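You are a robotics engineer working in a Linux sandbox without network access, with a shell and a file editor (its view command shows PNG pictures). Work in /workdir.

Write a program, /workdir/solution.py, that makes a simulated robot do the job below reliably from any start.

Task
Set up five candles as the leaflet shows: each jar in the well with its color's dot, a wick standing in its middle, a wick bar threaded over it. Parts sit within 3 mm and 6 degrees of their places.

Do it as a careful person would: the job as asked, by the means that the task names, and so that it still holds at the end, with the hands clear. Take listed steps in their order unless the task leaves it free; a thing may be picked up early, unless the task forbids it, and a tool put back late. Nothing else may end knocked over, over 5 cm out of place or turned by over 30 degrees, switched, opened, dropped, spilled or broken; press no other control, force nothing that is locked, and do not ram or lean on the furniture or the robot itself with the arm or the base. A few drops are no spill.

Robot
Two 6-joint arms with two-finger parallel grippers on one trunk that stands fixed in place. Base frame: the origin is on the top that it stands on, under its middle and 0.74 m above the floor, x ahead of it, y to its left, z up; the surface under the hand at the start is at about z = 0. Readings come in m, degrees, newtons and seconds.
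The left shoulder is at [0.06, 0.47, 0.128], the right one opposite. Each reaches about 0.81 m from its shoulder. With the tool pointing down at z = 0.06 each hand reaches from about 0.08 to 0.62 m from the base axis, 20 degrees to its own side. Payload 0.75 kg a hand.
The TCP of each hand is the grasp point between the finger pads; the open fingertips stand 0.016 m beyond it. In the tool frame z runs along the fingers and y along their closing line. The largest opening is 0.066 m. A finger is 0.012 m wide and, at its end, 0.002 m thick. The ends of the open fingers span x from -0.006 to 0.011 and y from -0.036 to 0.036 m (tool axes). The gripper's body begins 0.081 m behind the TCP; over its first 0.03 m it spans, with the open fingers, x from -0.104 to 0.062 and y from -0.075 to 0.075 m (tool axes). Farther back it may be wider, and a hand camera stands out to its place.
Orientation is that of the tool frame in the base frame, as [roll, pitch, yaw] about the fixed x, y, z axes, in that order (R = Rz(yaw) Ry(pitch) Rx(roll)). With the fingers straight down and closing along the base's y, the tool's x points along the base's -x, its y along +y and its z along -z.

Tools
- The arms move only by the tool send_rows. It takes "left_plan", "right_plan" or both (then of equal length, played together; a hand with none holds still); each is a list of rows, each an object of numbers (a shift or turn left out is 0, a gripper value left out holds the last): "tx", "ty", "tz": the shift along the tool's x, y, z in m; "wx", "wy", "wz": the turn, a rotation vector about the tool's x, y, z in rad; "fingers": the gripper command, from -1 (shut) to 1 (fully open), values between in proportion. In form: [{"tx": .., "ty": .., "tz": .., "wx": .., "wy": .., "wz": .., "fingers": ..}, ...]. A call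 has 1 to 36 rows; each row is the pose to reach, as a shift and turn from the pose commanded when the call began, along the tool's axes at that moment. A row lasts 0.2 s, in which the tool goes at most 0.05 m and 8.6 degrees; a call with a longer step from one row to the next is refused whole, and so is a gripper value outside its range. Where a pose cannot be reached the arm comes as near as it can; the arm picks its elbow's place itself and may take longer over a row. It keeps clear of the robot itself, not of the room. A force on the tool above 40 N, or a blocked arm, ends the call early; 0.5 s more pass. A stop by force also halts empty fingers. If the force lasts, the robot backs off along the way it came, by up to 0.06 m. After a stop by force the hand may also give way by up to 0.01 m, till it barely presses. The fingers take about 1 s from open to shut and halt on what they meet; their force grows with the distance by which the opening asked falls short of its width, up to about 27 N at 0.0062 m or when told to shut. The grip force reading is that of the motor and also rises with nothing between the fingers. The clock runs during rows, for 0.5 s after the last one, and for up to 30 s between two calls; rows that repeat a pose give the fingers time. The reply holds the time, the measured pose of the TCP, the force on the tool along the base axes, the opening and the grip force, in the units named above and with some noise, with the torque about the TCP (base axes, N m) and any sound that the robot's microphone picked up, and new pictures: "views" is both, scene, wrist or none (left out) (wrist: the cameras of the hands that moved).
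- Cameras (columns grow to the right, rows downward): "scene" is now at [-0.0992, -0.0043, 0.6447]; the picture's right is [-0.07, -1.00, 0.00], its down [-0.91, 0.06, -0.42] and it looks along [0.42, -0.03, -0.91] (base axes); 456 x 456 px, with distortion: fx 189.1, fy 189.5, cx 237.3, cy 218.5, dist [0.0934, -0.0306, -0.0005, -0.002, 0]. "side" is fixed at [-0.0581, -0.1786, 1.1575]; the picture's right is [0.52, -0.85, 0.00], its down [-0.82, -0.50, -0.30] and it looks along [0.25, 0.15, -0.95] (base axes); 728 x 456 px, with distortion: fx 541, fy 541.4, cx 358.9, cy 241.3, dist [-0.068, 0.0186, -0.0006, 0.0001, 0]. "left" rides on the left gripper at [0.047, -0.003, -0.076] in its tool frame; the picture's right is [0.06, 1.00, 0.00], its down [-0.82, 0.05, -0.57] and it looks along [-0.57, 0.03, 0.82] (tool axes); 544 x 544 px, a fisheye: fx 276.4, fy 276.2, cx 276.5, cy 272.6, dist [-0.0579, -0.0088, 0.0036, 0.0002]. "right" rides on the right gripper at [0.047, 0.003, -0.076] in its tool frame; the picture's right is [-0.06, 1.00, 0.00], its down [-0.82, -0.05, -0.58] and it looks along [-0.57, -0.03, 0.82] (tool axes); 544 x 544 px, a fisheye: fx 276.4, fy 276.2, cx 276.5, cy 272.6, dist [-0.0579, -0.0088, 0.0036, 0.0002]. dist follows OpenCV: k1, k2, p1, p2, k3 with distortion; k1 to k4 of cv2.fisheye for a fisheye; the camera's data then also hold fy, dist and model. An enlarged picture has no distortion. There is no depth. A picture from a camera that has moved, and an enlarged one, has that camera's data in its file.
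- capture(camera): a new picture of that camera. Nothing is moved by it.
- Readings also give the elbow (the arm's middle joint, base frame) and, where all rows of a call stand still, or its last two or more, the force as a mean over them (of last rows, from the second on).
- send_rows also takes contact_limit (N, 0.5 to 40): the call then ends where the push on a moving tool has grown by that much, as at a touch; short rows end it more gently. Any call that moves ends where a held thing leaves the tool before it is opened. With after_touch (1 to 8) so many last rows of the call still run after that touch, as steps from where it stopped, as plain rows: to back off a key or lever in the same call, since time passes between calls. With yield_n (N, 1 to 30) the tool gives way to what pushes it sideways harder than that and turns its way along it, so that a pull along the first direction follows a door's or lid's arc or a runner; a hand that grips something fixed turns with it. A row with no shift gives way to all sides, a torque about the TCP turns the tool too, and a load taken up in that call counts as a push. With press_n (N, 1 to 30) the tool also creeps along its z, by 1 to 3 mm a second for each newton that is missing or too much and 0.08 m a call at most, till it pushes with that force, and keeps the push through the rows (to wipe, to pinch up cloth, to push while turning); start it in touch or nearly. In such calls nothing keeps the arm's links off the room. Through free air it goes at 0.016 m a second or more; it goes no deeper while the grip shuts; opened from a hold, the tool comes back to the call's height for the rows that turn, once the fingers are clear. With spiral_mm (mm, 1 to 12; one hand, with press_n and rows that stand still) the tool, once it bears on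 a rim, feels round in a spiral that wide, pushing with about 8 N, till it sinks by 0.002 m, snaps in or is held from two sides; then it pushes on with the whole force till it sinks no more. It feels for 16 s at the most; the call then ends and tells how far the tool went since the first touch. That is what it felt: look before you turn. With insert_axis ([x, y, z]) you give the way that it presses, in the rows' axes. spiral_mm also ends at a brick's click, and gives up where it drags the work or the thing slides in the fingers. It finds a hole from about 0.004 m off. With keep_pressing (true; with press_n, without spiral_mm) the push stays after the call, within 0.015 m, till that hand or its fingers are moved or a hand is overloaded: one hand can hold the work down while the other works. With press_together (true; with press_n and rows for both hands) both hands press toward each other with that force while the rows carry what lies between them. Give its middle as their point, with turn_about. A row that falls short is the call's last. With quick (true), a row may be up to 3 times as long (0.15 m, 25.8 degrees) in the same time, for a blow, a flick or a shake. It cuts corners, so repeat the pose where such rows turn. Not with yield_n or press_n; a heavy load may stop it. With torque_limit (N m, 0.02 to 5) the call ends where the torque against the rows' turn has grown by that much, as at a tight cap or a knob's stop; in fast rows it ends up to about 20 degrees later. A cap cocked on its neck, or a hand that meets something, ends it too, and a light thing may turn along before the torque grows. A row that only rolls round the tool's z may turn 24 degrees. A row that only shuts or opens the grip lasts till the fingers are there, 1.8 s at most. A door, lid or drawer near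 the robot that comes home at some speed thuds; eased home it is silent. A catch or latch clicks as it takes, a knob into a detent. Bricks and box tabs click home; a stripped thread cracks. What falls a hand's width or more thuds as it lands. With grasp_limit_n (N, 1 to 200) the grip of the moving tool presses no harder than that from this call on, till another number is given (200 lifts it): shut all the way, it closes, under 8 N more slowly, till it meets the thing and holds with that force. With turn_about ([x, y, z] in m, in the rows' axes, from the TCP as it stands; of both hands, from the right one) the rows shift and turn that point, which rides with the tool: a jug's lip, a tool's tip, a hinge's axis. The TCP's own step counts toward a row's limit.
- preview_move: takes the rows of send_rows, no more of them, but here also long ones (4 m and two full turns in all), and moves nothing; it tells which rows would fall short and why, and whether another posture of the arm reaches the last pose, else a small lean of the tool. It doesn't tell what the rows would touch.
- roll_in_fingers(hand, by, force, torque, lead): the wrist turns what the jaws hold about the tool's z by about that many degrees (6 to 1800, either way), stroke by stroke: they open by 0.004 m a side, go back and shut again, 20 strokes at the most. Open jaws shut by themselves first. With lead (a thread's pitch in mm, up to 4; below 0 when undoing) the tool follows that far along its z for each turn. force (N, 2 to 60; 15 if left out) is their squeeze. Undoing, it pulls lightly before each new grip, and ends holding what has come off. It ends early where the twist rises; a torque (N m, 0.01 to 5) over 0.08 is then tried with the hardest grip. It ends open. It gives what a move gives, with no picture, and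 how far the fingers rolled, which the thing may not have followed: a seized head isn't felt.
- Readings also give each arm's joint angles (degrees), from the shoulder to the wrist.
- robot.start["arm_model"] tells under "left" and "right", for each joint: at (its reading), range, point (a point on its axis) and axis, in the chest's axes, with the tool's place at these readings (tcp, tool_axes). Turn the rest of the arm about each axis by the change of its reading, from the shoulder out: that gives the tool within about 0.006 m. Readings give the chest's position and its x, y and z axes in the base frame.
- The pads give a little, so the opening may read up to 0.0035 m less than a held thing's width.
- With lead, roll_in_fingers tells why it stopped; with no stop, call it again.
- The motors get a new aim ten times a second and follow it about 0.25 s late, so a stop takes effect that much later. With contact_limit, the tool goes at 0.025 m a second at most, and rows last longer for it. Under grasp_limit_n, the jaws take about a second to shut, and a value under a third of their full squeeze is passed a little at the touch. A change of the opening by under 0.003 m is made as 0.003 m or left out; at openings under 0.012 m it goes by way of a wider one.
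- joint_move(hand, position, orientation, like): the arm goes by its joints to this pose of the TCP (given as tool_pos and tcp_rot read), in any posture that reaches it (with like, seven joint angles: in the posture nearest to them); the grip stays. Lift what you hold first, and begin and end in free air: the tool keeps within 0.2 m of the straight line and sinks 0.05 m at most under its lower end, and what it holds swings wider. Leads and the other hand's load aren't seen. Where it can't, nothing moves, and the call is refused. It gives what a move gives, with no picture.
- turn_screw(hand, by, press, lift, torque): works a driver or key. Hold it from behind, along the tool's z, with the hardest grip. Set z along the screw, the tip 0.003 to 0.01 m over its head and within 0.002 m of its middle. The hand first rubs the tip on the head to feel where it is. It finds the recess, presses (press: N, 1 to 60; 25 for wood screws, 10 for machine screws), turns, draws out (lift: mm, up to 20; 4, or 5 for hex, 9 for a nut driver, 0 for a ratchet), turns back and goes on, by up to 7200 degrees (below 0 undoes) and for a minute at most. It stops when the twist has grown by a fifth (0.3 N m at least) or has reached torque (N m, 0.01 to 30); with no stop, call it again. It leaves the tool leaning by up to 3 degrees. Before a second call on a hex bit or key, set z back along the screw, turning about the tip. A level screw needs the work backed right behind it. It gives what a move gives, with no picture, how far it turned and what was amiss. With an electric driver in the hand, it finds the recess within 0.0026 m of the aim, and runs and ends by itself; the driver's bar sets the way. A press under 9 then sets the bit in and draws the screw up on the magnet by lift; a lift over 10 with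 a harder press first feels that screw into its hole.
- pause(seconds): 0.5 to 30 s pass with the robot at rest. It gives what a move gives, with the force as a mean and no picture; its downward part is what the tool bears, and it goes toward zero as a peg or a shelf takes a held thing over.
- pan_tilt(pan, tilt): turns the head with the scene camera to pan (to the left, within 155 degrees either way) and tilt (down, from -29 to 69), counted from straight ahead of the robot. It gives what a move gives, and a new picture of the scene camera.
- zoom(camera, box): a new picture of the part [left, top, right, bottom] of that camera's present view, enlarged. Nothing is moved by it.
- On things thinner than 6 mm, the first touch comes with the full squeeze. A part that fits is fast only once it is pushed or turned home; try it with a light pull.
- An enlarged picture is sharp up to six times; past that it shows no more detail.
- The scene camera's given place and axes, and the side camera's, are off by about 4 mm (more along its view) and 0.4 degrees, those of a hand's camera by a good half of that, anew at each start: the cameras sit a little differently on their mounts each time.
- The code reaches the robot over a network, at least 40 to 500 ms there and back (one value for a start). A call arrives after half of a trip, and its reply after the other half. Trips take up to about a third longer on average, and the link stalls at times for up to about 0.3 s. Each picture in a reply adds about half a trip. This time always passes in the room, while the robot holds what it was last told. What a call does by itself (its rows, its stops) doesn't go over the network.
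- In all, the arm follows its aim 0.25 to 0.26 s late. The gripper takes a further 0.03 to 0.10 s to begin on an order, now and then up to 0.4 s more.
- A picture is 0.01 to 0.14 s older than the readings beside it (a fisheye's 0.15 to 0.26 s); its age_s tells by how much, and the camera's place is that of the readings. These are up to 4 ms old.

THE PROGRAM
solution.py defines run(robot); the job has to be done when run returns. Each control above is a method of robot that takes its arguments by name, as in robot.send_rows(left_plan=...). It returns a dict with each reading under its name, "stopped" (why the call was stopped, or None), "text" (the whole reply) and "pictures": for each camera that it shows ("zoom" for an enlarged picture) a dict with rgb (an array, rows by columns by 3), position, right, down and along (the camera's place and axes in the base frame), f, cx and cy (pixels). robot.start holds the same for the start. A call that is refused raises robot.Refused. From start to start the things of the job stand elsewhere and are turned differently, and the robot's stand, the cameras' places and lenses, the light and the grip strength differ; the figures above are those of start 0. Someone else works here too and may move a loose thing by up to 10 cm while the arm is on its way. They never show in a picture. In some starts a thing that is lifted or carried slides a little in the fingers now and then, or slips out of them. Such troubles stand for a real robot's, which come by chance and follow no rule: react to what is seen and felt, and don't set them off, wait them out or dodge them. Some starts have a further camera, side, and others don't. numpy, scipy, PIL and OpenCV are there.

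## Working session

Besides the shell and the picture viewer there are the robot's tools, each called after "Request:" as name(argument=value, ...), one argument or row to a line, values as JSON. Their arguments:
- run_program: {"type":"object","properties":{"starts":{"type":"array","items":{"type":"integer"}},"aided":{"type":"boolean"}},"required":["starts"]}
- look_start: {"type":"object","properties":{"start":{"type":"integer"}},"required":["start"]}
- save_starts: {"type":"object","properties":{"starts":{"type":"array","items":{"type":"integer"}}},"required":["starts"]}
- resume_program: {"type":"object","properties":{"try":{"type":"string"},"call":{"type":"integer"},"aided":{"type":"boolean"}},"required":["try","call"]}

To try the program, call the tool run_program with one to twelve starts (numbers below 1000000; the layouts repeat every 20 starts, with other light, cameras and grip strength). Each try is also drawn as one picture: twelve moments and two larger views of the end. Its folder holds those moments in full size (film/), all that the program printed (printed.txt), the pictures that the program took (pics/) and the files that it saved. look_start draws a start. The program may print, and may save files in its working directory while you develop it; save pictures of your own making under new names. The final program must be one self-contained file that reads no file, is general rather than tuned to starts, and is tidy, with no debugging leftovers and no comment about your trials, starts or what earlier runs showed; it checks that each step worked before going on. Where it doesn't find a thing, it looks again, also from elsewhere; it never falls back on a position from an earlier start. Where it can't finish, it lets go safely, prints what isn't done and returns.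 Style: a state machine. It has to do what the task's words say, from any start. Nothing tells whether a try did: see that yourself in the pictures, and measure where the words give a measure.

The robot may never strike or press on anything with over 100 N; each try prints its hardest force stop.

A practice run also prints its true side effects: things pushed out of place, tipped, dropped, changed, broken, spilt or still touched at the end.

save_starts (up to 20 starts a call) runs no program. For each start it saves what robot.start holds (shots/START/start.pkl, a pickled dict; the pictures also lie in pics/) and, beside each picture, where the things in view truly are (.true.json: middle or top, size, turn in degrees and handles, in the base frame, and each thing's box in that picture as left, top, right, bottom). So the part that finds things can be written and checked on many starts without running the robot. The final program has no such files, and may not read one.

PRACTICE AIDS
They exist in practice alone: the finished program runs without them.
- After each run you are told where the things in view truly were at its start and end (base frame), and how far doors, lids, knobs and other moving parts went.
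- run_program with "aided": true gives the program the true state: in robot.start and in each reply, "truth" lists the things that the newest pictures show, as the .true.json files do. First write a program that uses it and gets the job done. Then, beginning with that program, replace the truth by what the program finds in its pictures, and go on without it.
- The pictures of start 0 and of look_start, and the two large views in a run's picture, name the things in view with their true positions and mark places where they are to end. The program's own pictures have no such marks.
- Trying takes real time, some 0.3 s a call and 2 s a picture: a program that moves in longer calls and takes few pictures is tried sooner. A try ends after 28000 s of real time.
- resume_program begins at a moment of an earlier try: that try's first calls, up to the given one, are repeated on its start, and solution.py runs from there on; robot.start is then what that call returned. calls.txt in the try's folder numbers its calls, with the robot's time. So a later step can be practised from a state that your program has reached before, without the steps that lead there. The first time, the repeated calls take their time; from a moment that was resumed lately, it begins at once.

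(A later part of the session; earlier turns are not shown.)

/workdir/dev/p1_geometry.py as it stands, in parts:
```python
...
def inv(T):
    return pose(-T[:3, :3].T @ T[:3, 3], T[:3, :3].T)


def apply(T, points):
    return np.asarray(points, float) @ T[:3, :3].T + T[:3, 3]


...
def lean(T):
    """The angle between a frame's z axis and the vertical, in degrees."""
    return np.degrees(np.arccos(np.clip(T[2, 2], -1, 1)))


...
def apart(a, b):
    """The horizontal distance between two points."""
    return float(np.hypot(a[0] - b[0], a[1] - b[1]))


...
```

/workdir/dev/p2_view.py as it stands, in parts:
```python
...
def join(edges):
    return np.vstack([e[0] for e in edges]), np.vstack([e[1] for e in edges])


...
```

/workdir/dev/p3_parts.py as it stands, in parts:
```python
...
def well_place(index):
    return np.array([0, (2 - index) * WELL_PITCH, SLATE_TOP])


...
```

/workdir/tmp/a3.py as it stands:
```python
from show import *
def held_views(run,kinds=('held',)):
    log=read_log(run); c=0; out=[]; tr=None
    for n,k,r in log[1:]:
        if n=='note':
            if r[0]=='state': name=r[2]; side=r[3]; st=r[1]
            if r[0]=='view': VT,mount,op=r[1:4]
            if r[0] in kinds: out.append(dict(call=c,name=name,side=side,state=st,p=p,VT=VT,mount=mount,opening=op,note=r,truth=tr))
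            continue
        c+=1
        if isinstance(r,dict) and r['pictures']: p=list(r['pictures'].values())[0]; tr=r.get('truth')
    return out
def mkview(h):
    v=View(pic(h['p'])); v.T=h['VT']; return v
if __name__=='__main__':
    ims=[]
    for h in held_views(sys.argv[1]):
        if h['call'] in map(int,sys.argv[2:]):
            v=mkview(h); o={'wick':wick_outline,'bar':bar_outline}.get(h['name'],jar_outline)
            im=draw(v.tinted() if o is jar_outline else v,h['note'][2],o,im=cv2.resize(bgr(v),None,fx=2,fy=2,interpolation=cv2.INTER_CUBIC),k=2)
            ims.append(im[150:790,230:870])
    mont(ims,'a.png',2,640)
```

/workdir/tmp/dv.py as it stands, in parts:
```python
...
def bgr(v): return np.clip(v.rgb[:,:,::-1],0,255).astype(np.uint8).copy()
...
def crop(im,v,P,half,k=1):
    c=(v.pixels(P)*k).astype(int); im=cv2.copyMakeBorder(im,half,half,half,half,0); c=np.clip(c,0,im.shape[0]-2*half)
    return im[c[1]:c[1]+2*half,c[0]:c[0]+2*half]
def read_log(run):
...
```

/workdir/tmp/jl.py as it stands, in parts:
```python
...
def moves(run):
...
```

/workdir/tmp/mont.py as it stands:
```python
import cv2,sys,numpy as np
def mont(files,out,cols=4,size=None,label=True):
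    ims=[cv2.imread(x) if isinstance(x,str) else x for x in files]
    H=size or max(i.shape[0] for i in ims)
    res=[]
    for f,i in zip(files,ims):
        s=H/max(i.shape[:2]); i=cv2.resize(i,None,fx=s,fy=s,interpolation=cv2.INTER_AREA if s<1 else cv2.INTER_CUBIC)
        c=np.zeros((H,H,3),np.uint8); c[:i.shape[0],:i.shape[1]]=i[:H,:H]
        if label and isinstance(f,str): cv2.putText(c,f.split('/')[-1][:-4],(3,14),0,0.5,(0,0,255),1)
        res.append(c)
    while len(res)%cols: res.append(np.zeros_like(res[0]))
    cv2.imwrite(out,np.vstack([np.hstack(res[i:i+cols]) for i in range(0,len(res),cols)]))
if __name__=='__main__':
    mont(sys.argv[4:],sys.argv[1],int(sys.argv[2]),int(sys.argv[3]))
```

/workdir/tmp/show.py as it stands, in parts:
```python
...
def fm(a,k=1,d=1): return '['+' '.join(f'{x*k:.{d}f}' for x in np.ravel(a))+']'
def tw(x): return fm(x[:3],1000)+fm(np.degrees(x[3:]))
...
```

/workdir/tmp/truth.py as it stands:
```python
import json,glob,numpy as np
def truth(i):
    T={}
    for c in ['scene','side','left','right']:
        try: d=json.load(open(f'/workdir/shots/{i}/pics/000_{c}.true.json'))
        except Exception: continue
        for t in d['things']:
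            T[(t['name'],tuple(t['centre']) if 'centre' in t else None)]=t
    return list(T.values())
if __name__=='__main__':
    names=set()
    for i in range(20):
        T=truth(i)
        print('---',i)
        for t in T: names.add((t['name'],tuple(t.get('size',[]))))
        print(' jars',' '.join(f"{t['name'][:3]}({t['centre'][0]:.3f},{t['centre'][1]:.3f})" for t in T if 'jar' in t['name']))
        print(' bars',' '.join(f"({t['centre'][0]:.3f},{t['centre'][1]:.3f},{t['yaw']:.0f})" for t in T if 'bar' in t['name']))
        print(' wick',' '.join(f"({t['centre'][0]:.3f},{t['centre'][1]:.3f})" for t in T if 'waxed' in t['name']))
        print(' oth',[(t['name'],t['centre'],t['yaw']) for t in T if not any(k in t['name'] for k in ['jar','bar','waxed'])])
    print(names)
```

```bash
cd /workdir/tmp; cat > a8.py <<'E'
from show import *
def trace(run,verbose=True):
    log=read_log(run); c=0; tr=None; out=[]; cur=None; slate=None
    for n,k,r in log[1:]:
        if n!='note':
            c+=1
            if isinstance(r,dict) and r.get('truth') and r['pictures']: tr=r['truth']
            continue
        if r[0]=='survey': slate=r[1]
        if r[0]=='state':
            st=r[1]
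            if st in('thread_bar',): cur=dict(run=run,side=r[3],well=r[4],ev=[],call=c); out.append(cur)
            elif st!='check': cur=None
        if cur is not None:
            wp=apply(slate,well_place(cur['well']))
            def near(name):
                t=[t for t in tr or [] if name in t['name'] and apart(t['centre'],wp)<0.05]
                return t[0] if t else None
            if r[0] in('held','check'):
                w=near('waxed'); j=near('candle jar')
                if w and j: cur['ev'].append((c,r[0],'wick',fm(np.array(w['centre'])[:2]-j['centre'][:2],1000,0),w.get('tilt',''), f'q{r[1]:.2f}'))
            if r[0]=='tip': cur['ev'].append((c,'tip',f'q{r[1]:.2f}',fm(r[2],1000)))
            if r[0]=='align': cur['ev'].append((c,'align',fm(r[1][:3],1000)))
            if r[0]=='down': cur['ev'].append((c,'down',r[1],fm(r[2][:3],1000)))
    return out
if __name__=='__main__':
  for run in sys.argv[1:]:
    for t in trace(run):
        last=[e for e in t['ev'] if e[1]=='check']
        bad=not last or np.abs(np.array(last[-1][3].strip('[]').split(),float)).max()>2.5
        print(t['run'],t['side'],t['well'],'BAD' if bad else 'ok',' | '.join(' '.join(map(str,e)) for e in t['ev'] if bad or e[1] in('tip','down') and e[2]!=1))
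E
python3 a8.py 023_start21 023_start22 023_start24 023_start26 023_start27 023_start29 | sed 's/023_start//; s/held wick/w/g' | cut -c1-520
```

```text
21 left 0 ok 714 tip q0.97 [-0.4 1.3 0.1] | 718 down 0 [0.1 0.1 -4.0]
21 right 1 BAD 744 w [-8 -15] 26 q0.96 | 744 tip q0.62 [-2.0 0.7 0.0] | 754 w [-8 -15] 26 q0.92 | 754 align [-2.4 -1.0 -1.7] | 763 w [-8 -15] 26 q0.96 | 763 align [-1.1 -0.0 -0.7] | 772 w [-8 -15] 26 q0.96 | 772 align [0.3 0.3 -0.2] | 773 down 0 [0.6 3.0 -3.3] | 774 w [-8 -15] 26 q0.96 | 780 down 1 [0.5 0.7 -1.0] | 781 w [-7 -15] 26 q0.93 | 784 check wick [-7 -15] 26 q1.00
21 right 2 ok 803 tip q0.73 [-1.5 1.4 -0.1] | 818 down 0 [0.9 2.1 0.7] | 834 down 0 [-0.5 -0.3 -3.8]
21 right 3 ok 853 tip q1.00 [-0.3 0.6 -0.0] | 860 down 0 [-0.8 0.7 -2.6]
21 right 4 ok 905 tip q0.97 [-0.3 0.5 0.1] | 912 down 0 [0.4 0.9 -5.3]
22 left 0 ok 566 tip q0.78 [-4.0 -3.6 -0.0] | 572 down 0 [1.7 -1.9 1.3] | 578 down 0 [0.9 -1.3 -5.3]
22 right 1 ok 605 tip q0.95 [-0.8 0.6 -0.1] | 611 down 0 [0.0 1.3 -4.6]
22 right 2 ok 634 tip q1.00 [-0.9 0.7 -0.2] | 639 down 0 [0.3 1.6 -5.1]
22 right 3 BAD 685 w [-5 -2] 11 q0.95 | 685 tip q0.71 [-0.7 2.1 -0.2] | 690 w [-5 -2] 11 q0.92 | 690 align [-0.6 0.4 -0.4] | 691 down 0 [0.0 1.4 -6.4] | 692 w [-5 -3] 11 q0.91 | 695 down 1 [0.2 0.3 -0.3] | 696 w [-7 -8] 17 q0.97 | 699 check wick [-6 -8] 16 q0.96
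22 right 4 BAD 733 w [-13 -9] 29 q0.95 | 733 tip q0.51 [0.3 0.3 0.0] | 736 w [-13 -9] 29 q0.93 | 736 align [0.0 0.5 -1.0] | 737 down 0 [-0.1 0.4 -6.0] | 738 w [-13 -9] 29 q0.96 | 741 down 1 [-1.2 -0.1 -0.6] | 742 w [-12 -10] 29 q0.99 | 745 check wick [-12 -11] 29 q0.95
24 right 0 BAD 368 w [-6 -15] 27 q0.99 | 368 tip q0.56 [0.5 -0.5 0.0] | 371 w [-6 -15] 27 q0.97 | 371 align [0.3 -0.1 0.9] | 372 down 0 [-0.5 -0.6 -6.8] | 373 w [-6 -15] 27 q0.98 | 379 down 1 [0.5 -0.0 -0.7] | 380 w [-7 -15] 27 q0.98 | 383 check wick [-4 -11] 37 q0.84
24 right 1 ok 394 tip q0.85 [-0.2 0.7 0.0] | 400 down 0 [1.1 0.5 -5.9]
24 right 2 ok 444 tip q0.90 [-0.1 0.7 -0.0] | 448 down 0 [0.9 0.8 -4.4]
24 right 3 BAD 493 w [-9 -13] 28 q0.91 | 493 tip q0.76 [-0.6 0.1 -0.0] | 500 w [-9 -13] 28 q0.89 | 500 align [-0.3 -0.6 -0.9] | 501 down 0 [-0.5 -0.2 -4.5] | 502 w [-9 -13] 28 q0.91 | 505 down 1 [1.6 0.7 1.8] | 506 w [-9 -13] 28 q0.99 | 509 check wick [-10 -13] 28 q0.47
26 left 0 ok 613 tip q0.98 [-0.7 1.2 0.1] | 630 down 0 [0.1 0.2 -6.3]
26 right 1 ok 658 tip q0.89 [-0.1 1.1 0.0] | 670 down 0 [2.1 1.9 -3.8]
26 right 2 ok 691 tip q0.89 [-0.1 0.9 -0.0] | 695 down 0 [0.0 0.4 -4.3]
26 right 3 BAD 744 w [-13 -12] 24 q0.95 | 744 tip q0.71 [-1.1 0.2 -0.1] | 747 w [-13 -12] 24 q0.89 | 747 align [-0.2 0.3 0.1] | 748 down 0 [-0.2 0.3 -6.5] | 749 w [-13 -12] 24 q0.91 | 752 down 1 [-0.2 -0.1 -0.6] | 753 w [-13 -12] 24 q0.95 | 756 check wick [-10 -9] 20 q0.89
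26 right 4 ok 795 tip q0.95 [-0.4 0.6 0.1] | 799 down 0 [-0.3 -0.0 -4.6]
27 left 0 BAD 429 w [3 -3] 9 q0.99 | 429 tip q0.88 [-0.3 -2.8 -0.2] | 439 w [3 -3] 9 q0.99 | 439 align [-3.4 -1.0 -1.8] | 445 w [3 -3] 9 q0.99 | 445 align [0.2 -0.6 -0.8] | 446 down 0 [2.8 -0.6 0.6] | 447 w [4 -3] 10 q0.99 | 451 w [3 -3] 9 q0.99 | 451 align [0.6 -0.1 -0.4] | 452 down 0 [1.8 -1.9 0.6] | 453 w [4 -3] 10 q0.98 | 457 w [3 -3] 9 q0.99 | 457 align [0.4 0.5 -0.8] | 458 down 0 [-0.7 -0.4 -1.0] | 459 w [4 -3] 9 q0.96 | 461 w [3 -3] 9 q0.96 | 461 align [-0.6 -0.3 -0.1] | 462 down 0 [1.8 -1.1 0.5] | 463 w [4 
27 right 1 ok 486 tip q0.85 [0.0 1.0 -0.0] | 490 down 0 [-0.1 -1.2 -7.2]
27 right 2 ok 512 tip q0.96 [-0.1 0.8 -0.1] | 518 down 0 [-0.4 -0.3 -5.6]
27 right 3 ok 561 tip q1.00 [-0.3 0.5 -0.1] | 565 down 0 [0.4 0.7 -5.0]
27 right 4 ok 586 tip q0.70 [-1.5 0.7 -0.1] | 592 down 0 [-0.8 0.7 -1.1] | 598 down 0 [-0.5 0.5 -4.8]
29 left 0 ok 537 tip q0.95 [-0.6 1.1 -0.1] | 545 down 0 [-0.2 -0.1 -5.0]
29 left 1 ok 573 tip q0.98 [-0.7 0.8 0.1] | 581 down 0 [0.9 -0.9 -5.1]
29 right 2 BAD 609 w [-9 -14] 25 q0.98 | 609 tip q0.47 [0.6 -0.2 0.0] | 618 w [-9 -14] 25 q0.98 | 618 align [0.5 -0.7 0.3] | 619 down 0 [-0.1 3.1 -3.3] | 620 w [-9 -14] 25 q0.99 | 626 down 1 [-1.3 1.1 -0.7] | 627 w [-9 -14] 25 q0.99 | 630 check wick [-7 -12] 34 q0.96
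29 right 3 ok 648 tip q1.00 [-0.5 0.7 -0.0] | 658 down 0 [1.0 4.2 -4.5]
29 right 4 BAD 686 w [-12 -13] 25 q0.96 | 686 tip q0.44 [0.5 -1.1 0.1] | 696 w [-12 -13] 25 q0.95 | 696 align [0.3 -1.2 0.3] | 705 w [-12 -13] 25 q0.95 | 705 align [0.5 -1.6 -1.7] | 714 w [-12 -13] 25 q0.95 | 714 align [0.6 -0.7 -0.9] | 716 w [-12 -13] 25 q0.94 | 716 align [-0.5 -0.3 -1.5] | 717 down 0 [1.1 1.0 -3.7] | 718 w [-12 -13] 25 q0.95 | 723 down 1 [0.7 1.5 -0.7] | 724 w [-12 -13] 25 q0.98 | 727 check wick [-7 -11] 34 q0.93
```

```bash
cd /workdir/tmp; cat > a9.py <<'E'
from show import *
for run in sys.argv[1:]:
    log=read_log(run); c=0; slate=None; seen={}; st=None; ok={}
    for n,k,r in log[1:]:
        if n=='note':
            if r[0]=='survey': slate=r[1]
            if r[0]=='state': st=r[1:]
            continue
        c+=1
        if isinstance(r,dict) and r.get('truth') and r['pictures'] and slate is not None:
            for t in r['truth']:
                if 'waxed' in t['name'] and t['centre'][2]<0.063 and t['centre'][2]>0.055:
                    for w in range(5):
                        if apart(t['centre'],apply(slate,well_place(w)))<0.03:
                            tilt=t.get('tilt',0)
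                            if tilt>5 and w not in seen: seen[w]=1; print(run,'well',w,'tilt',tilt,'call',c,st,'last ok',ok.get(w))
                            if tilt<=5: ok[w]=(c,st[0],st[3],tilt)
E
python3 a9.py 023_start21 023_start22 023_start24 023_start26 023_start27 023_start29
```

```text
023_start21 well 1 tilt 26 call 605 ('check', 'wick', 'right', 1) last ok None
023_start21 well 2 tilt 8 call 635 ('check', 'wick', 'right', 2) last ok None
023_start22 well 0 tilt 8 call 432 ('check', 'wick', 'right', 0) last ok None
023_start22 well 3 tilt 11 call 529 ('check', 'wick', 'right', 3) last ok None
023_start22 well 4 tilt 29 call 552 ('check', 'wick', 'right', 4) last ok None
023_start24 well 0 tilt 27 call 256 ('check', 'wick', 'right', 0) last ok None
023_start24 well 3 tilt 28 call 324 ('check', 'wick', 'right', 3) last ok None
023_start26 well 3 tilt 24 call 567 ('check', 'wick', 'right', 3) last ok None
023_start27 well 0 tilt 9 call 313 ('check', 'wick', 'right', 0) last ok None
023_start27 well 4 tilt 9 call 410 ('check', 'wick', 'right', 4) last ok None
023_start29 well 2 tilt 25 call 444 ('check', 'wick', 'right', 2) last ok None
023_start29 well 4 tilt 25 call 521 ('check', 'wick', 'right', 4) last ok None
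```

```bash
cd /workdir/tmp; cat > a10.py <<'E'
from show import *
for run in sys.argv[1:]:
    log=read_log(run); c=0; slate=None; st=None; ev=[]
    for n,k,r in log[1:]:
        if n=='note':
            if r[0]=='survey': slate=r[1]
            if r[0]=='state':
                st=r[1:]
                if st[0]=='insert_wick': ev=[]
            if st and st[1]=='wick' and st[0] in('insert_wick','check'):
                wp=apply(slate,well_place(st[3]))
                if r[0]=='held':
                    t=min([t for t in tr if 'waxed' in t['name']],key=lambda t:apart(t['centre'],wp))
                    e=f"q{r[1]:.2f} z{t['centre'][2]*1000:.0f} ez{(apply(r[2],(0,0,.045))[2]-t['centre'][2])*1000:.1f} t{t.get('tilt',0)} l{lean(r[2]):.0f}"
                    ev.append(e)
                if r[0]=='down': ev=ev[-1:]+['DOWN '+fm(r[2][:3],1000)+f' sh{np.degrees(r[3][1]):.2f}']
                if r[0]=='check':
                    t=min([t for t in tr if 'waxed' in t['name']],key=lambda t:apart(t['centre'],wp))
                    print(run[-2:],st[2][0],st[3],c,' | '.join(ev),'=> tilt',t.get('tilt',0),f'q{r[1]:.2f}', f'tooltilt{tt:.0f}')
            if r[0]=='view' and st[0]=='insert_wick': tt=180-lean(r[1]@inv(r[2]))
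            continue
        c+=1
        if isinstance(r,dict) and r.get('truth') and r['pictures']: tr=r['truth']
E
python3 a10.py 023_start21 023_start22 023_start24 023_start26 023_start27 023_start29 023_start28
```

```text
21 r 0 583 q0.83 z67 ez-2.2 t0 l0 | DOWN [0.5 2.3 0.6] sh-0.16 | q0.83 z64 ez-2.1 t0 l0 => tilt 0 q0.92 tooltilt20
21 r 1 605 q0.79 z67 ez-1.2 t0 l0 | DOWN [0.9 4.1 1.6] sh-0.22 | q0.82 z64 ez-1.5 t0 l0 => tilt 26 q0.73 tooltilt0
21 r 2 635 q0.88 z67 ez-1.2 t0 l0 | DOWN [0.9 2.6 0.3] sh0.03 | q0.83 z63 ez-1.0 t0 l0 => tilt 8 q0.64 tooltilt0
21 r 3 664 q0.83 z68 ez-1.3 t0 l0 | DOWN [-0.5 0.1 -0.0] sh0.33 | q0.83 z62 ez-1.4 t1 l1 => tilt 0 q0.98 tooltilt1
21 r 4 696 q0.89 z67 ez-1.1 t1 l0 | DOWN [0.0 1.2 -0.5] sh0.51 | q0.86 z61 ez-1.8 t1 l0 => tilt 0 q0.98 tooltilt1
22 r 0 432 q0.86 z66 ez-1.6 t1 l0 | DOWN [0.1 1.9 0.7] sh0.25 | q0.85 z63 ez-1.2 t1 l0 => tilt 8 q0.71 tooltilt21
22 r 1 473 q0.82 z67 ez-1.2 t0 l1 | DOWN [-1.3 -0.5 -0.1] sh0.11 | q0.80 z62 ez-1.5 t1 l1 => tilt 0 q0.95 tooltilt1
22 r 2 495 q0.83 z67 ez-1.0 t0 l0 | DOWN [0.5 1.8 1.1] sh0.54 | q0.88 z63 ez-1.3 t0 l0 => tilt 0 q0.97 tooltilt0
22 r 3 529 q0.83 z66 ez0.1 t0 l0 | DOWN [1.2 1.4 2.3] sh0.88 | q0.82 z63 ez0.3 t0 l0 => tilt 11 q0.53 tooltilt0
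22 r 4 552 q0.83 z67 ez-1.3 t0 l0 | DOWN [1.3 0.7 2.7] sh1.26 | q0.83 z64 ez-2.2 t0 l0 => tilt 29 q0.56 tooltilt0
24 r 0 256 q0.83 z66 ez0.4 t1 l1 | DOWN [1.7 3.5 3.4] sh0.66 | q0.82 z64 ez0.7 t0 l0 => tilt 27 q0.64 tooltilt0
24 r 1 278 q0.83 z63 ez0.4 t0 l0 | DOWN [-0.1 1.3 -0.4] sh0.26 | q0.83 z61 ez0.6 t1 l0 => tilt 0 q0.95 tooltilt1
24 r 2 301 q0.82 z64 ez1.1 t1 l0 | DOWN [-0.1 2.4 3.0] sh0.80 | q0.82 z63 ez0.7 t1 l0 => tilt 0 q0.97 tooltilt1
24 r 3 324 q0.83 z65 ez-0.4 t1 l1 | DOWN [0.7 1.7 3.1] sh1.23 | q0.82 z64 ez1.7 t1 l1 => tilt 28 q0.68 tooltilt1
24 r 4 352 q0.86 z63 ez1.7 t0 l1 | DOWN [0.5 0.7 3.0] sh1.41 | q0.86 z63 ez1.0 t1 l1 => tilt 0 q0.88 tooltilt1
26 r 0 493 q0.83 z67 ez-0.9 t0 l0 | DOWN [0.1 -0.7 -1.6] sh0.04 | q0.80 z61 ez-1.0 t1 l1 => tilt 0 q0.88 tooltilt20
26 r 1 515 q0.86 z66 ez-1.4 t0 l0 | DOWN [0.7 0.8 0.9] sh0.38 | q0.86 z63 ez-1.0 t0 l0 => tilt 0 q0.95 tooltilt1
26 r 2 542 q0.83 z67 ez-1.2 t0 l0 | DOWN [-0.2 1.0 0.3] sh0.52 | q0.85 z63 ez-1.5 t0 l0 => tilt 0 q0.95 tooltilt0
26 r 3 567 q0.88 z68 ez-2.1 t0 l1 | DOWN [1.3 2.3 1.2] sh0.59 | q0.83 z64 ez-1.8 t0 l1 => tilt 24 q0.58 tooltilt0
26 r 4 593 q0.86 z68 ez-1.2 t0 l1 | DOWN [-0.7 -0.2 0.5] sh0.70 | q0.86 z63 ez-0.1 t2 l1 => tilt 0 q0.95 tooltilt1
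27 r 0 313 q0.80 z67 ez-2.0 t1 l0 | DOWN [-0.8 1.8 0.0] sh0.48 | q0.83 z63 ez-2.0 t1 l0 => tilt 9 q0.48 tooltilt20
27 r 1 339 q0.91 z67 ez-0.9 t1 l1 | DOWN [0.5 1.4 1.7] sh0.71 | q0.86 z63 ez-0.5 t1 l1 => tilt 0 q0.95 tooltilt1
27 r 2 362 q0.92 z64 ez-0.5 t0 l0 | DOWN [2.0 1.4 2.1] sh0.79 | q0.88 z63 ez-0.8 t0 l0 => tilt 0 q0.98 tooltilt1
27 r 3 388 q0.85 z65 ez0.4 t1 l1 | DOWN [-0.4 -0.3 2.0] sh0.81 | q0.85 z62 ez0.8 t2 l2 => tilt 0 q0.95 tooltilt2
27 r 4 410 q0.85 z65 ez1.5 t0 l0 | DOWN [1.5 1.8 3.2] sh1.16 | q0.89 z63 ez-0.9 t0 l0 => tilt 9 q0.58 tooltilt1
29 r 0 378 q0.88 z65 ez-1.7 t1 l0 | DOWN [-0.6 1.5 2.3] sh-0.44 | q0.89 z65 ez-1.8 t1 l0 => tilt 0 q0.89 tooltilt30
29 r 1 414 q0.85 z67 ez-1.8 t1 l0 | DOWN [0.3 0.2 1.6] sh-0.59 | q0.76 z65 ez-1.8 t1 l1 => tilt 0 q0.95 tooltilt10
29 r 2 444 q0.85 z63 ez2.4 t0 l1 | DOWN [1.4 4.9 4.3] sh0.08 | q0.89 z64 ez-1.1 t1 l1 => tilt 25 q0.71 tooltilt1
29 r 3 491 q0.89 z67 ez-1.3 t0 l0 | DOWN [0.2 1.9 0.5] sh0.12 | q0.89 z63 ez-1.4 t1 l0 => tilt 0 q0.98 tooltilt1
29 r 4 521 q0.88 z68 ez-1.5 t1 l0 | DOWN [0.8 1.0 1.3] sh0.36 | q0.89 z64 ez-1.3 t2 l1 => tilt 25 q0.73 tooltilt2
28 r 0 282 q0.82 z66 ez-2.6 t0 l1 | DOWN [-0.2 -0.5 -0.3] sh0.12 | q0.79 z63 ez-1.1 t1 l1 => tilt 0 q0.92 tooltilt19
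28 r 1 317 q0.86 z64 ez-1.4 t1 l0 | DOWN [-0.1 0.2 -1.9] sh-0.03 | q0.85 z61 ez-0.6 t1 l1 => tilt 0 q0.95 tooltilt1
```

```bash
cd /workdir/tmp; python3 show.py 023_start21 592 605 settle,align,down,held,slate| cut -c1-140;  python3 show.py 023_start29 430 444 settle,align,down,held| cut -c1-140; cat jl.py | head -30
```

```text
593 slate p647 q0.87 n134 [-0.3 -0.5 0.0][-0.1 -0.1 0.0]
593 held p647 q0.85 [0.2 0.1 -1.0][0.1 -0.3 -0.0] lean1.3 open2.4
595 slate p649 q0.78 n120 [0.2 -0.1 0.1][-0.0 -0.1 0.0]
595 held p649 q0.88 [-0.1 -0.1 0.8][-0.1 0.1 -0.0] lean0.4 open2.4
595 settle 0 [-0.3 3.4 -17.4][0.3 0.2 0.1]
596 settle 1 [-2.6 -2.4 0.1][0.2 0.1 0.2]
597 settle 2 [-0.1 -3.1 -0.2][0.3 -0.2 -0.0]
598 settle 3 [-1.6 -2.7 -2.2][0.2 -0.1 0.1]
599 settle 4 [0.3 -0.5 -0.1][0.2 0.1 -0.1]
600 slate p654 q0.70 n108 [0.1 0.0 -0.2][0.0 -0.0 0.0]
600 held p654 q0.79 [-0.1 -0.1 0.6][-0.0 0.1 -0.0] lean0.3 open2.4
600 align [0.2 -0.5 -0.8][0.2 0.2 -0.0]
601 down 0.0 [0.9 4.1 1.6][-0.2 0.1 -0.0] lag[-0.18 -0.22 1.16 0.10 -1.16 -0.08]
602 slate p656 q0.66 n102 [0.2 -0.1 -0.1][0.0 -0.0 -0.0]
602 held p656 q0.82 [-0.0 -0.1 0.0][-0.0 0.0 -0.0] lean0.2 open2.4
605 slate p659 q0.86 n132 [0.1 -0.1 0.2][-0.0 -0.1 0.0]
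431 held p479 q0.91 [0.1 0.1 -0.0][0.1 -0.1 0.0] lean0.2 open2.3
431 settle 0 [1.4 2.5 -15.0][0.2 0.0 -0.1]
432 settle 1 [-1.5 -3.4 0.2][0.2 -0.0 -0.1]
433 settle 2 [-0.9 0.3 -1.5][1.0 -0.4 -0.1]
434 settle 3 [-1.0 -0.5 -4.8][0.9 -0.3 -0.1]
435 settle 4 [-2.3 -0.2 2.0][0.6 0.5 0.5]
436 settle 5 [-0.4 -0.2 -0.5][0.7 0.5 0.5]
437 held p485 q0.86 [-0.3 -0.7 2.4][-0.6 0.2 -0.0] lean1.4 open2.3
437 align [-0.3 1.7 -3.1][1.4 0.3 0.5]
437 settle 0 [-0.3 1.7 -3.1][1.4 0.3 0.5]
438 settle 1 [-0.3 -0.6 0.1][0.4 -0.3 0.0]
439 held p488 q0.85 [-0.1 -0.2 0.3][-0.2 0.0 0.0] lean0.6 open2.3
439 align [-0.4 -0.2 -0.4][0.6 -0.3 0.0]
440 down 0.0 [1.4 4.9 4.3][0.0 0.2 -0.0] lag[0.02 0.08 0.49 -0.01 -1.19 -0.19]
441 held p490 q0.89 [-0.5 -1.7 -2.7][-1.2 0.5 0.0] lean1.3 open2.3
from show import *
def moves(run):
    log=read_log(run); st=Start(log); st.note=lambda *a:None
    arms={s:Arm(st,s) for s in('left','right')}; cmd={s:a.forward(a.q) for s,a in arms.items()}; out=[]; c=0; t0=0
    for n,k,r in log[1:]:
        if n=='note': continue
        c+=1
        if not isinstance(r,dict): continue
        if n=='joint_move':
            a=arms[k['hand']]; a.read(r); cmd[a.side]=pose(k['position'],Rotation.from_euler('xyz',k['orientation'],degrees=True).as_matrix()); a.aim=a.inverse(cmd[a.side],a.q)
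        if n=='send_rows':
            s='left' if 'left_plan' in k else 'right'; a=arms[s]; q0,a0=a.q,a.aim; rows=k[s+'_plan']; aims=[]
            for row in rows:
                T=cmd[s]@twist(np.array([row.get(x,0) for x in Arm.ROW_KEYS])); aims.append(a.inverse(T,aims[-1] if aims else a0))
            cmd[s]=T; a.read(r); a.aim=aims[-1]
            out.append(dict(c=c,side=s,q0=q0,a0=a0,q=a.q,a=a.aim,aims=np.array(aims),t=r['t'],dt=r['t']-t0,open=a.opening,arm=a,lag=a.lag(a.q),force=r[s+'_force'],torque=r[s+'_ft_torque'],text=r['text']))
        if 't' in r: t0=r['t']
    return out
if __name__=='__main__':
    D=np.degrees
    for m in moves(sys.argv[1]):
        if int(sys.argv[2])<=m['c']<=int(sys.argv[3]):
            print(m['c'],len(m['aims']),'da',fm(D(m['a']-m['a0']),1,2),'dq',fm(D(m['q']-m['q0']),1,2),'lag',fm(D(m['a']-m['q']),1,2))
    print(D(m['lag']))
```

```bash
cd /workdir/tmp; python3 jl.py 023_start21 594 603;  python3 jl.py 023_start29 432 442; python3 - <<'E'
from jl import *
for run,cs in (('023_start21',(599,601)),('023_start29',(438,440))):
    for m in moves(run):
        if m['c'] in cs: print(m['c'],m['force'],m['torque'],np.degrees(m['q']))
E
```

```text
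Traceback (most recent call last):
  File "/workdir/tmp/jl.py", line 21, in <module>
    for m in moves(sys.argv[1]):
             ~~~~~^^^^^^^^^^^^^
  File "/workdir/tmp/jl.py", line 4, in moves
    arms={s:Arm(st,s) for s in('left','right')}; cmd={s:a.forward(a.q) for s,a in arms.items()}; out=[]; c=0; t0=0
            ~~~^^^^^^
  File "prog", line 554, in __init__
AttributeError: 'Start' object has no attribute 'capture'
Traceback (most recent call last):
  File "/workdir/tmp/jl.py", line 21, in <module>
    for m in moves(sys.argv[1]):
             ~~~~~^^^^^^^^^^^^^
  File "/workdir/tmp/jl.py", line 4, in moves
    arms={s:Arm(st,s) for s in('left','right')}; cmd={s:a.forward(a.q) for s,a in arms.items()}; out=[]; c=0; t0=0
            ~~~^^^^^^
  File "prog", line 554, in __init__
AttributeError: 'Start' object has no attribute 'capture'
Traceback (most recent call last):
  File "<stdin>", line 3, in <module>
  File "/workdir/tmp/jl.py", line 4, in moves
    arms={s:Arm(st,s) for s in('left','right')}; cmd={s:a.forward(a.q) for s,a in arms.items()}; out=[]; c=0; t0=0
            ~~~^^^^^^
  File "prog", line 554, in __init__
AttributeError: 'Start' object has no attribute 'capture'
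```

```bash
cd /workdir/tmp; cat >> dv.py <<'E'
    def capture(s,camera): return s.start
E
python3 jl.py 023_start21 594 603;  python3 jl.py 023_start29 432 442; python3 - <<'E'
from jl import *
for run,cs in (('023_start21',(599,601)),('023_start29',(438,440))):
    for m in moves(run):
        if m['c'] in cs: print(m['c'],m['force'],m['torque'],np.degrees(m['q']))
E
```

```text
594 10 da [1.22 10.00 -0.38 0.21 -6.91 0.33] dq [-0.12 1.46 7.93 0.42 -8.33 0.10] lag [-25.44 -11.85 37.67 8.13 -36.63 -22.39]
596 7 da [0.38 2.59 -0.67 0.27 -2.12 -0.03] dq [-0.01 1.19 1.31 -0.00 -2.60 0.03] lag [-25.05 -10.46 35.70 8.40 -36.15 -22.45]
597 3 da [0.02 -2.54 0.61 0.42 0.61 -0.39] dq [0.18 0.11 -0.26 0.22 0.33 -0.05] lag [-25.20 -13.10 36.57 8.60 -35.86 -22.79]
598 3 da [-0.39 0.16 -0.35 -0.04 0.43 0.01] dq [-0.17 -0.04 -0.32 -0.01 0.26 -0.06] lag [-25.42 -12.90 36.54 8.57 -35.70 -22.72]
599 8 da [0.46 1.93 0.59 -0.35 -1.52 0.20] dq [0.21 -0.72 1.64 -0.21 -1.00 0.11] lag [-25.16 -10.25 35.49 8.43 -36.23 -22.62]
601 7 da [0.14 0.46 -0.89 0.16 -0.04 0.06] dq [-0.06 0.79 -0.69 0.20 -0.12 0.00] lag [-24.96 -10.59 35.30 8.39 -36.15 -22.56]
603 2 da [0.00 0.00 0.00 0.00 0.00 0.00] dq [0.03 0.02 -0.02 -0.10 0.01 0.04] lag [-24.99 -10.61 35.31 8.49 -36.16 -22.61]
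[[-0.12 -0.92 -0.72 -0.15 -0.2  -0.2 ]
 [ 0.12 -0.02  0.1   0.15  0.12  0.2 ]]
599 [0.8, 2.5, 4.5] [-0.27, 0.09, 0.0] [65.04 30.31 69.49  1.37 81.61  5.8 ]
601 [-7.4, -15.6, -0.2] [0.11, -0.12, 0.0] [64.98 31.1  68.8   1.57 81.5   5.81]Traceback (most recent call last):
  File "/workdir/tmp/jl.py", line 21, in <module>
    for m in moves(sys.argv[1]):
             ~~~~~^^^^^^^^^^^^^
  File "/workdir/tmp/jl.py", line 14, in moves
    T=cmd[s]@twist(np.array([row.get(x,0) for x in Arm.ROW_KEYS])); aims.append(a.inverse(T,aims[-1] if aims else a0))
                                                                                ~~~~~~~~~^^^^^^^^^^^^^^^^^^^^^^^^^^^^
  File "prog", line 575, in inverse
  File "prog", line 563, in chain
TypeError: unsupported operand type(s) for -: 'NoneType' and 'float'
Traceback (most recent call last):
  File "<stdin>", line 3, in <module>
  File "/workdir/tmp/jl.py", line 14, in moves
    T=cmd[s]@twist(np.array([row.get(x,0) for x in Arm.ROW_KEYS])); aims.append(a.inverse(T,aims[-1] if aims else a0))
                                                                                ~~~~~~~~~^^^^^^^^^^^^^^^^^^^^^^^^^^^^
  File "prog", line 575, in inverse
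  File "prog", line 563, in chain
TypeError: unsupported operand type(s) for -: 'NoneType' and 'float'
```

```bash
cd /workdir/tmp; for r in 21 22 24 26 27 28 29; do python3 show.py 023_start$r 0 1000 x | grep STOP | cut -c1-110 | sed "s/^/$r /"; done; cat > a11.py <<'E'
from a3 import *
ims=[]
for run,calls in (('023_start21',(602,661,693)),('023_start22',(549,470)),('023_start29',(518,488)),('023_start24',(321,))):
    for h in held_views(run):
        if h['call'] in calls:
            v=mkview(h); im=cv2.resize(bgr(v),None,fx=4,fy=4,interpolation=cv2.INTER_CUBIC)
            im=crop(im,v,h['note'][2][:3,3],160,4).copy(); t=min([t for t in h['truth'] if 'waxed' in t['name']],key=lambda t:apart(t['centre'],h['note'][2][:3,3]))
            cv2.putText(im,f"{run[-2:]} {h['call']} z{t['centre'][2]}",(2,14),0,.5,(255,255,255)); ims.append(im)
mont(ims,'a.png',4,320)
E
python3 a11.py
```

```text
21 63 STOP stopped in row 4 (right hand): the force on the tool changed by as much as was asked; the commanded po
21 96 STOP stopped in row 1 (right hand): the force on the tool changed by as much as was asked; the commanded po
21 115 STOP stopped in row 6 (right hand): the force on the tool changed by as much as was asked; the commanded p
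21 148 STOP stopped in row 1 (right hand): the force on the tool changed by as much as was asked; the commanded p
21 158 STOP stopped in row 2 (right hand): the force on the tool changed by as much as was asked; the commanded p
21 166 STOP stopped in row 1 (right hand): the force on the tool changed by as much as was asked; the commanded p
21 182 STOP stopped in row 4 (right hand): the force on the tool changed by as much as was asked; the commanded p
21 249 STOP stopped in row 8 (left hand): the force on the tool changed by as much as was asked; the commanded po
21 285 STOP stopped in row 3 (left hand): the force on the tool changed by as much as was asked; the commanded po
21 319 STOP stopped in row 3 (left hand): the force on the tool changed by as much as was asked; the commanded po
21 365 STOP stopped in row 3 (right hand): the force on the tool changed by as much as was asked; the commanded p
21 374 STOP stopped in row 4 (right hand): the force on the tool changed by as much as was asked; the commanded p
21 399 STOP stopped in row 6 (right hand): the force on the tool changed by as much as was asked; the commanded p
21 481 STOP stopped in row 5 (right hand): the held thing left the tool; the commanded pose is now the measured o
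21 511 STOP stopped in row 3 (right hand): the force on the tool changed by as much as was asked; the commanded p
22 57 STOP stopped in row 4 (right hand): the force on the tool changed by as much as was asked; the commanded po
22 93 STOP stopped in row 1 (right hand): the force on the tool changed by as much as was asked; the commanded po
22 114 STOP stopped in row 3 (right hand): the force on the tool changed by as much as was asked; the commanded p
22 124 STOP stopped in row 3 (right hand): the force on the tool changed by as much as was asked; the commanded p
22 163 STOP stopped in row 1 (right hand): the force on the tool changed by as much as was asked; the commanded p
22 173 STOP stopped in row 1 (right hand): the force on the tool changed by as much as was asked; the commanded p
22 180 STOP stopped in row 4 (right hand): the force on the tool changed by as much as was asked; the commanded p
22 207 STOP stopped in row 1 (right hand): the force on the tool changed by as much as was asked; the commanded p
22 246 STOP stopped in row 1 (left hand): the force on the tool changed by as much as was asked; the commanded po
22 277 STOP stopped in row 1 (left hand): the force on the tool changed by as much as was asked; the commanded po
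22 301 STOP stopped in row 6 (left hand): the force on the tool changed by as much as was asked; the commanded po
22 313 STOP stopped in row 7 (left hand): the force on the tool passed its limit at 46 N (the readings are from a
22 398 STOP stopped in row 5 (right hand): the force on the tool changed by as much as was asked; the commanded p
24 59 STOP stopped in row 5 (right hand): the force on the tool changed by as much as was asked; the commanded po
24 201 STOP stopped in row 6 (right hand): the force on the tool changed by as much as was asked; the commanded p
24 219 STOP stopped in row 6 (right hand): the force on the tool changed by as much as was asked; the commanded p
26 82 STOP stopped in row 1 (right hand): the force on the tool changed by as much as was asked; the commanded po
26 113 STOP stopped in row 1 (right hand): the force on the tool changed by as much as was asked; the commanded p
26 121 STOP stopped in row 1 (right hand): the force on the tool changed by as much as was asked; the commanded p
26 155 STOP stopped in row 2 (right hand): the force on the tool changed by as much as was asked; the commanded p
26 248 STOP stopped in row 1 (left hand): the force on the tool changed by as much as was asked; the commanded po
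26 278 STOP stopped in row 1 (left hand): the force on the tool changed by as much as was asked; the commanded po
26 299 STOP stopped in row 3 (left hand): the force on the tool changed by as much as was asked; the commanded po
26 337 STOP stopped in row 1 (left hand): the force on the tool changed by as much as was asked; the commanded po
26 403 STOP stopped in row 5 (left hand): the force on the tool passed its limit at 43 N (the readings are from a
26 458 STOP stopped in row 5 (right hand): the force on the tool changed by as much as was asked; the commanded p
27 83 STOP stopped in row 3 (right hand): the force on the tool changed by as much as was asked; the commanded po
27 129 STOP stopped in row 8 (left hand): the force on the tool changed by as much as was asked; the commanded po
27 257 STOP stopped in row 6 (right hand): the force on the tool changed by as much as was asked; the commanded p
28 56 STOP stopped in row 4 (right hand): the force on the tool changed by as much as was asked; the commanded po
28 72 STOP stopped in row 3 (right hand): the force on the tool changed by as much as was asked; the commanded po
28 87 STOP stopped in row 1 (right hand): the force on the tool changed by as much as was asked; the commanded po
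28 97 STOP stopped in row 6 (right hand): the force on the tool changed by as much as was asked; the commanded po
28 131 STOP stopped in row 4 (right hand): the force on the tool changed by as much as was asked; the commanded p
28 201 STOP stopped in row 6 (right hand): the force on the tool changed by as much as was asked; the commanded p
28 251 STOP stopped in row 8 (right hand): the force on the tool changed by as much as was asked; the commanded p
29 61 STOP stopped in row 3 (right hand): the force on the tool changed by as much as was asked; the commanded po
29 74 STOP stopped in row 1 (right hand): the force on the tool changed by as much as was asked; the commanded po
29 253 STOP stopped in row 6 (left hand): the held thing left the tool; the commanded pose is now the measured on
29 313 STOP stopped in row 6 (right hand): the force on the tool changed by as much as was asked; the commanded p
```

View /workdir/tmp/a.png

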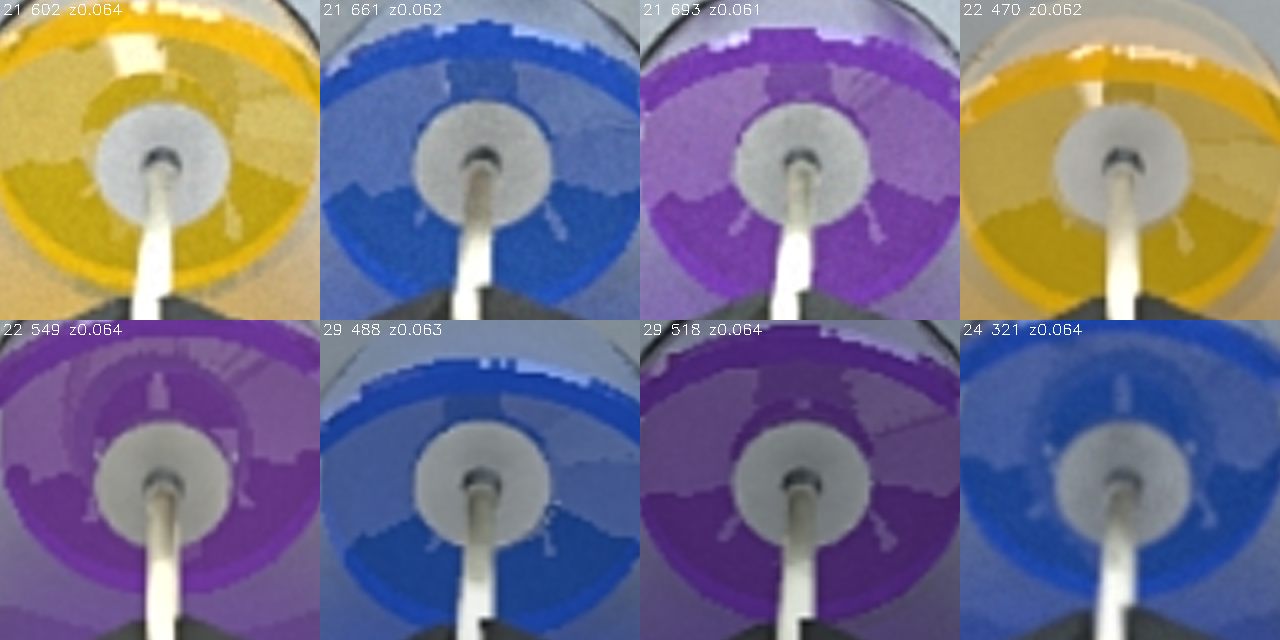

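```bash
cd /workdir/tmp; cat > a12.py <<'E'
from show import *
for run in sys.argv[1:]:
    log=read_log(run); c=0; slate=None; st=None; ev=[]
    for n,k,r in log[1:]:
        if n=='note':
            if r[0]=='survey': slate=r[1]
            if r[0]=='state': st=r[1:]
            if r[0]=='slate': sq=r[2:4]
            if r[0]=='check' and 'jar' in st[1]: ev.append(f'{c}:w{st[3]} q{r[1]:.2f} s{sq[0]:.2f} {tw(r[2])}')
            continue
        c+=1
    print(run,*ev,sep='\n   ')
E
python3 a12.py 023_start21 023_start22 023_start24 023_start29
```

```text
023_start21
   119:w0 q0.90 s0.79 [0.1 0.7 -0.7][0.2 -0.2 0.0]
   186:w1 q0.97 s0.99 [0.4 0.3 -0.8][-0.2 -0.0 -0.0]
   324:w2 q0.64 s0.98 [1.6 -2.8 -0.8][-2.8 -0.8 -0.0]
   435:w3 q0.81 s0.99 [0.3 -0.8 -0.6][0.0 -0.1 0.0]
   534:w4 q0.82 s0.65 [0.2 -0.4 -0.5][-1.0 -0.1 -0.0]
023_start22
   129:w0 q0.86 s0.95 [0.6 0.5 -0.7][0.0 -0.1 -0.0]
   212:w1 q0.94 s0.98 [-0.6 -0.7 -0.8][0.1 -0.1 0.0]
   305:w2 q0.72 s0.99 [-0.4 -0.4 -1.0][-0.8 -0.8 0.0]
   374:w3 q0.78 s0.99 [0.3 -0.6 -0.7][-0.1 -0.6 0.0]
   402:w4 q0.57 s0.42 [3.0 3.4 -3.4][0.3 -1.5 -0.0]
023_start24
   63:w0 q0.91 s0.95 [0.5 -0.8 -1.0][0.3 -0.1 0.0]
   99:w1 q0.96 s0.97 [-0.0 0.0 -1.0][-0.2 0.2 -0.0]
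   124:w2 q0.64 s0.90 [-1.1 -1.2 -0.5][-0.1 0.1 0.0]
   154:w3 q0.53 s0.98 [2.8 3.6 -2.6][1.5 -1.3 -0.0]
   223:w4 q0.76 s0.56 [0.2 -0.8 -0.9][0.0 0.0 -0.0]
023_start29
   108:w0 q0.66 s0.72 [0.6 -1.0 -0.7][0.2 -0.2 -0.0]
   151:w1 q0.87 s0.90 [0.8 -0.1 -0.7][0.2 0.0 -0.0]
   194:w2 q0.69 s0.99 [0.1 0.4 -0.6][-0.3 -0.4 0.0]
   239:w3 q0.69 s0.74 [0.3 -2.9 -1.6][-1.8 -0.5 -0.0]
   317:w4 q0.80 s0.48 [0.8 2.0 -1.4][1.1 -0.6 0.0]
```

```bash
cd /workdir/tmp; cat > tr.py <<'E'
from show import *
run,lo,hi,name=sys.argv[1],int(sys.argv[2]),int(sys.argv[3]),sys.argv[4]
log=read_log(run); c=0; last=None
for n,k,r in log[1:]:
    if n=='note':
        if lo<=c<=hi and r[0]=='state': print(c,r[1:])
        continue
    c+=1
    if lo<=c<=hi and isinstance(r,dict):
        s='left' if 'left_plan' in k else 'right'
        if n=='send_rows' and len(sys.argv)>5: print('  ',c,len(k[s+'_plan']),r['t'],r[s+'_tool_pos'],r[s+'_force'],r[s+'_opening'],(r['stopped'] or '')[:70])
        if r['pictures']:
            x=[(t['centre'],t.get('tilt'),t.get('yaw')) for t in r.get('truth') or [] if name in t['name']]
            if x!=last: print('     ',c,[p['file'][-14:] for p in r['pictures'].values()],x)
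            last=x
E
python3 tr.py 023_start22 306 320 "blue candle" v; python3 tr.py 023_start26 395 410 "purple candle" v;  python3 tr.py 023_start25 195 280 "purple candle" | head -30;  python3 show.py 023_start25 0 400 x | tail -3 | cut -c1-100
```

```text
   306 17 531.9 [0.3171, 0.2664, 0.1314] [7.0, -6.3, 0.6] 0.066 
   307 6 533.7 [0.3214, 0.2918, 0.1318] [6.0, -5.9, 0.3] 0.066 
      308 ['s/350_left.png'] [([0.314, 0.294, 0.031], 0, -96.0)]
308 ('take', 'blue jar', 'left', 3)
   309 7 536.1 [0.3206, 0.2883, 0.0918] [0.9, -1.7, 5.4] 0.066 
   311 8 538.7 [0.3215, 0.2901, 0.0912] [2.3, -0.7, 5.1] 0.066 
   312 8 541.0 [0.3206, 0.2898, 0.0915] [1.2, -0.1, 6.0] 0.066 
   313 10 542.9 [0.329, 0.2926, 0.077] [0.5, 2.6, 3.8] 0.066 stopped in row 7 (left hand): the force on the tool passed its limit a
313 ('recover', 'blue jar', 'left', 3)
      314 ['s/357_left.png'] [([0.319, 0.298, 0.035], 10, -96.0)]
   315 2 544.2 [0.3288, 0.2921, 0.0772] [-1.8, 1.9, 2.7] 0.066 
   316 8 546.5 [0.329, 0.2912, 0.1225] [0.3, -0.1, -6.7] 0.066 
316 ('survey', 'blue jar', 'left', 3)
   317 18 550.8 [0.2036, 0.5067, 0.2801] [1.7, 1.0, -4.7] 0.066 
      318 ['/361_scene.png'] [([0.312, 0.292, 0.031], 0, -97.0)]
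   395 16 674.5 [0.204, -0.4899, 0.2664] [0.9, 0.1, -7.5] 0.066 
   396 6 676.3 [0.2016, -0.5096, 0.2717] [-3.1, 2.2, -7.6] 0.066 
   397 17 680.4 [0.3596, 0.3905, 0.1246] [-7.4, 2.3, -1.2] 0.0656 
      398 ['s/446_left.png'] [([0.36, 0.391, 0.031], 0, -167.0)]
398 ('take', 'purple jar', 'left', 4)
   399 7 682.6 [0.3593, 0.3874, 0.0887] [1.8, -0.1, 4.8] 0.0656 
   401 3 684.0 [0.362, 0.3925, 0.0879] [6.0, -1.8, 1.9] 0.0656 
   402 9 686.5 [0.358, 0.3881, 0.0884] [0.6, -1.3, 4.4] 0.0656 
   403 9 688.0 [0.3606, 0.3943, 0.069] [-1.0, -1.0, -7.8] 0.0656 stopped in row 5 (left hand): the force on the tool passed its limit a
403 ('recover', 'purple jar', 'left', 4)
   405 2 689.3 [0.3611, 0.3944, 0.0697] [0.5, -0.6, -6.8] 0.0656 
   406 8 691.5 [0.3676, 0.394, 0.1214] [0.7, 0.2, -7.2] 0.0656 
406 ('survey', 'purple jar', 'left', 4)
   407 17 695.6 [0.2048, 0.5033, 0.2848] [2.4, -1.5, -5.2] 0.0656 
195 ('choose', 'purple jar', 'left', 4)
195 ('approach', 'purple jar', 'right', 4)
      201 ['/237_right.png'] [([0.301, 0.059, 0.031], 0, 80.0)]
201 ('take', 'purple jar', 'right', 4)
      212 ['/248_right.png'] [([0.299, 0.06, 0.047], 0, 81.0)]
212 ('carry', 'purple jar', 'right', 4)
213 ('recover', 'purple jar', 'right', 4)
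      214 ['/251_right.png'] [([0.323, -0.015, 0.028], 90, -137.0)]
216 ('survey', 'purple jar', 'right', 4)
      220 ['/257_scene.png'] [([0.317, -0.021, 0.028], 91, -136.0)]
223 ('calibrate', 'purple jar', 'right', 4)
223 ('choose', 'purple jar', 'right', 4)
223 ('approach', 'purple jar', 'right', 4)
226 ('recover', 'purple jar', 'right', 4)
229 ('survey', 'purple jar', 'right', 4)
235 ('calibrate', 'purple jar', 'right', 4)
235 ('choose', 'purple jar', 'right', 4)
235 ('approach', 'purple jar', 'right', 4)
238 ('choose', 'purple jar', 'right', 4)
238 ('approach', 'purple jar', 'right', 4)
240 ('take', 'purple jar', 'right', 4)
251 ('recover', 'purple jar', 'right', 4)
      252 ['/291_right.png'] [([0.325, -0.019, 0.028], 90, -139.0)]
254 ('survey', 'purple jar', 'right', 4)
      257 ['/297_scene.png'] [([0.32, -0.023, 0.028], 90, -139.0)]
260 ('calibrate', 'purple jar', 'right', 4)
260 ('choose', 'purple jar', 'right', 4)
260 ('approach', 'purple jar', 'right', 4)
263 ('recover', 'purple jar', 'right', 4)
266 ('survey', 'purple jar', 'right', 4)
213 STOP stopped in row 6 (right hand): the held thing left the tool; the commanded pose is now the 
```

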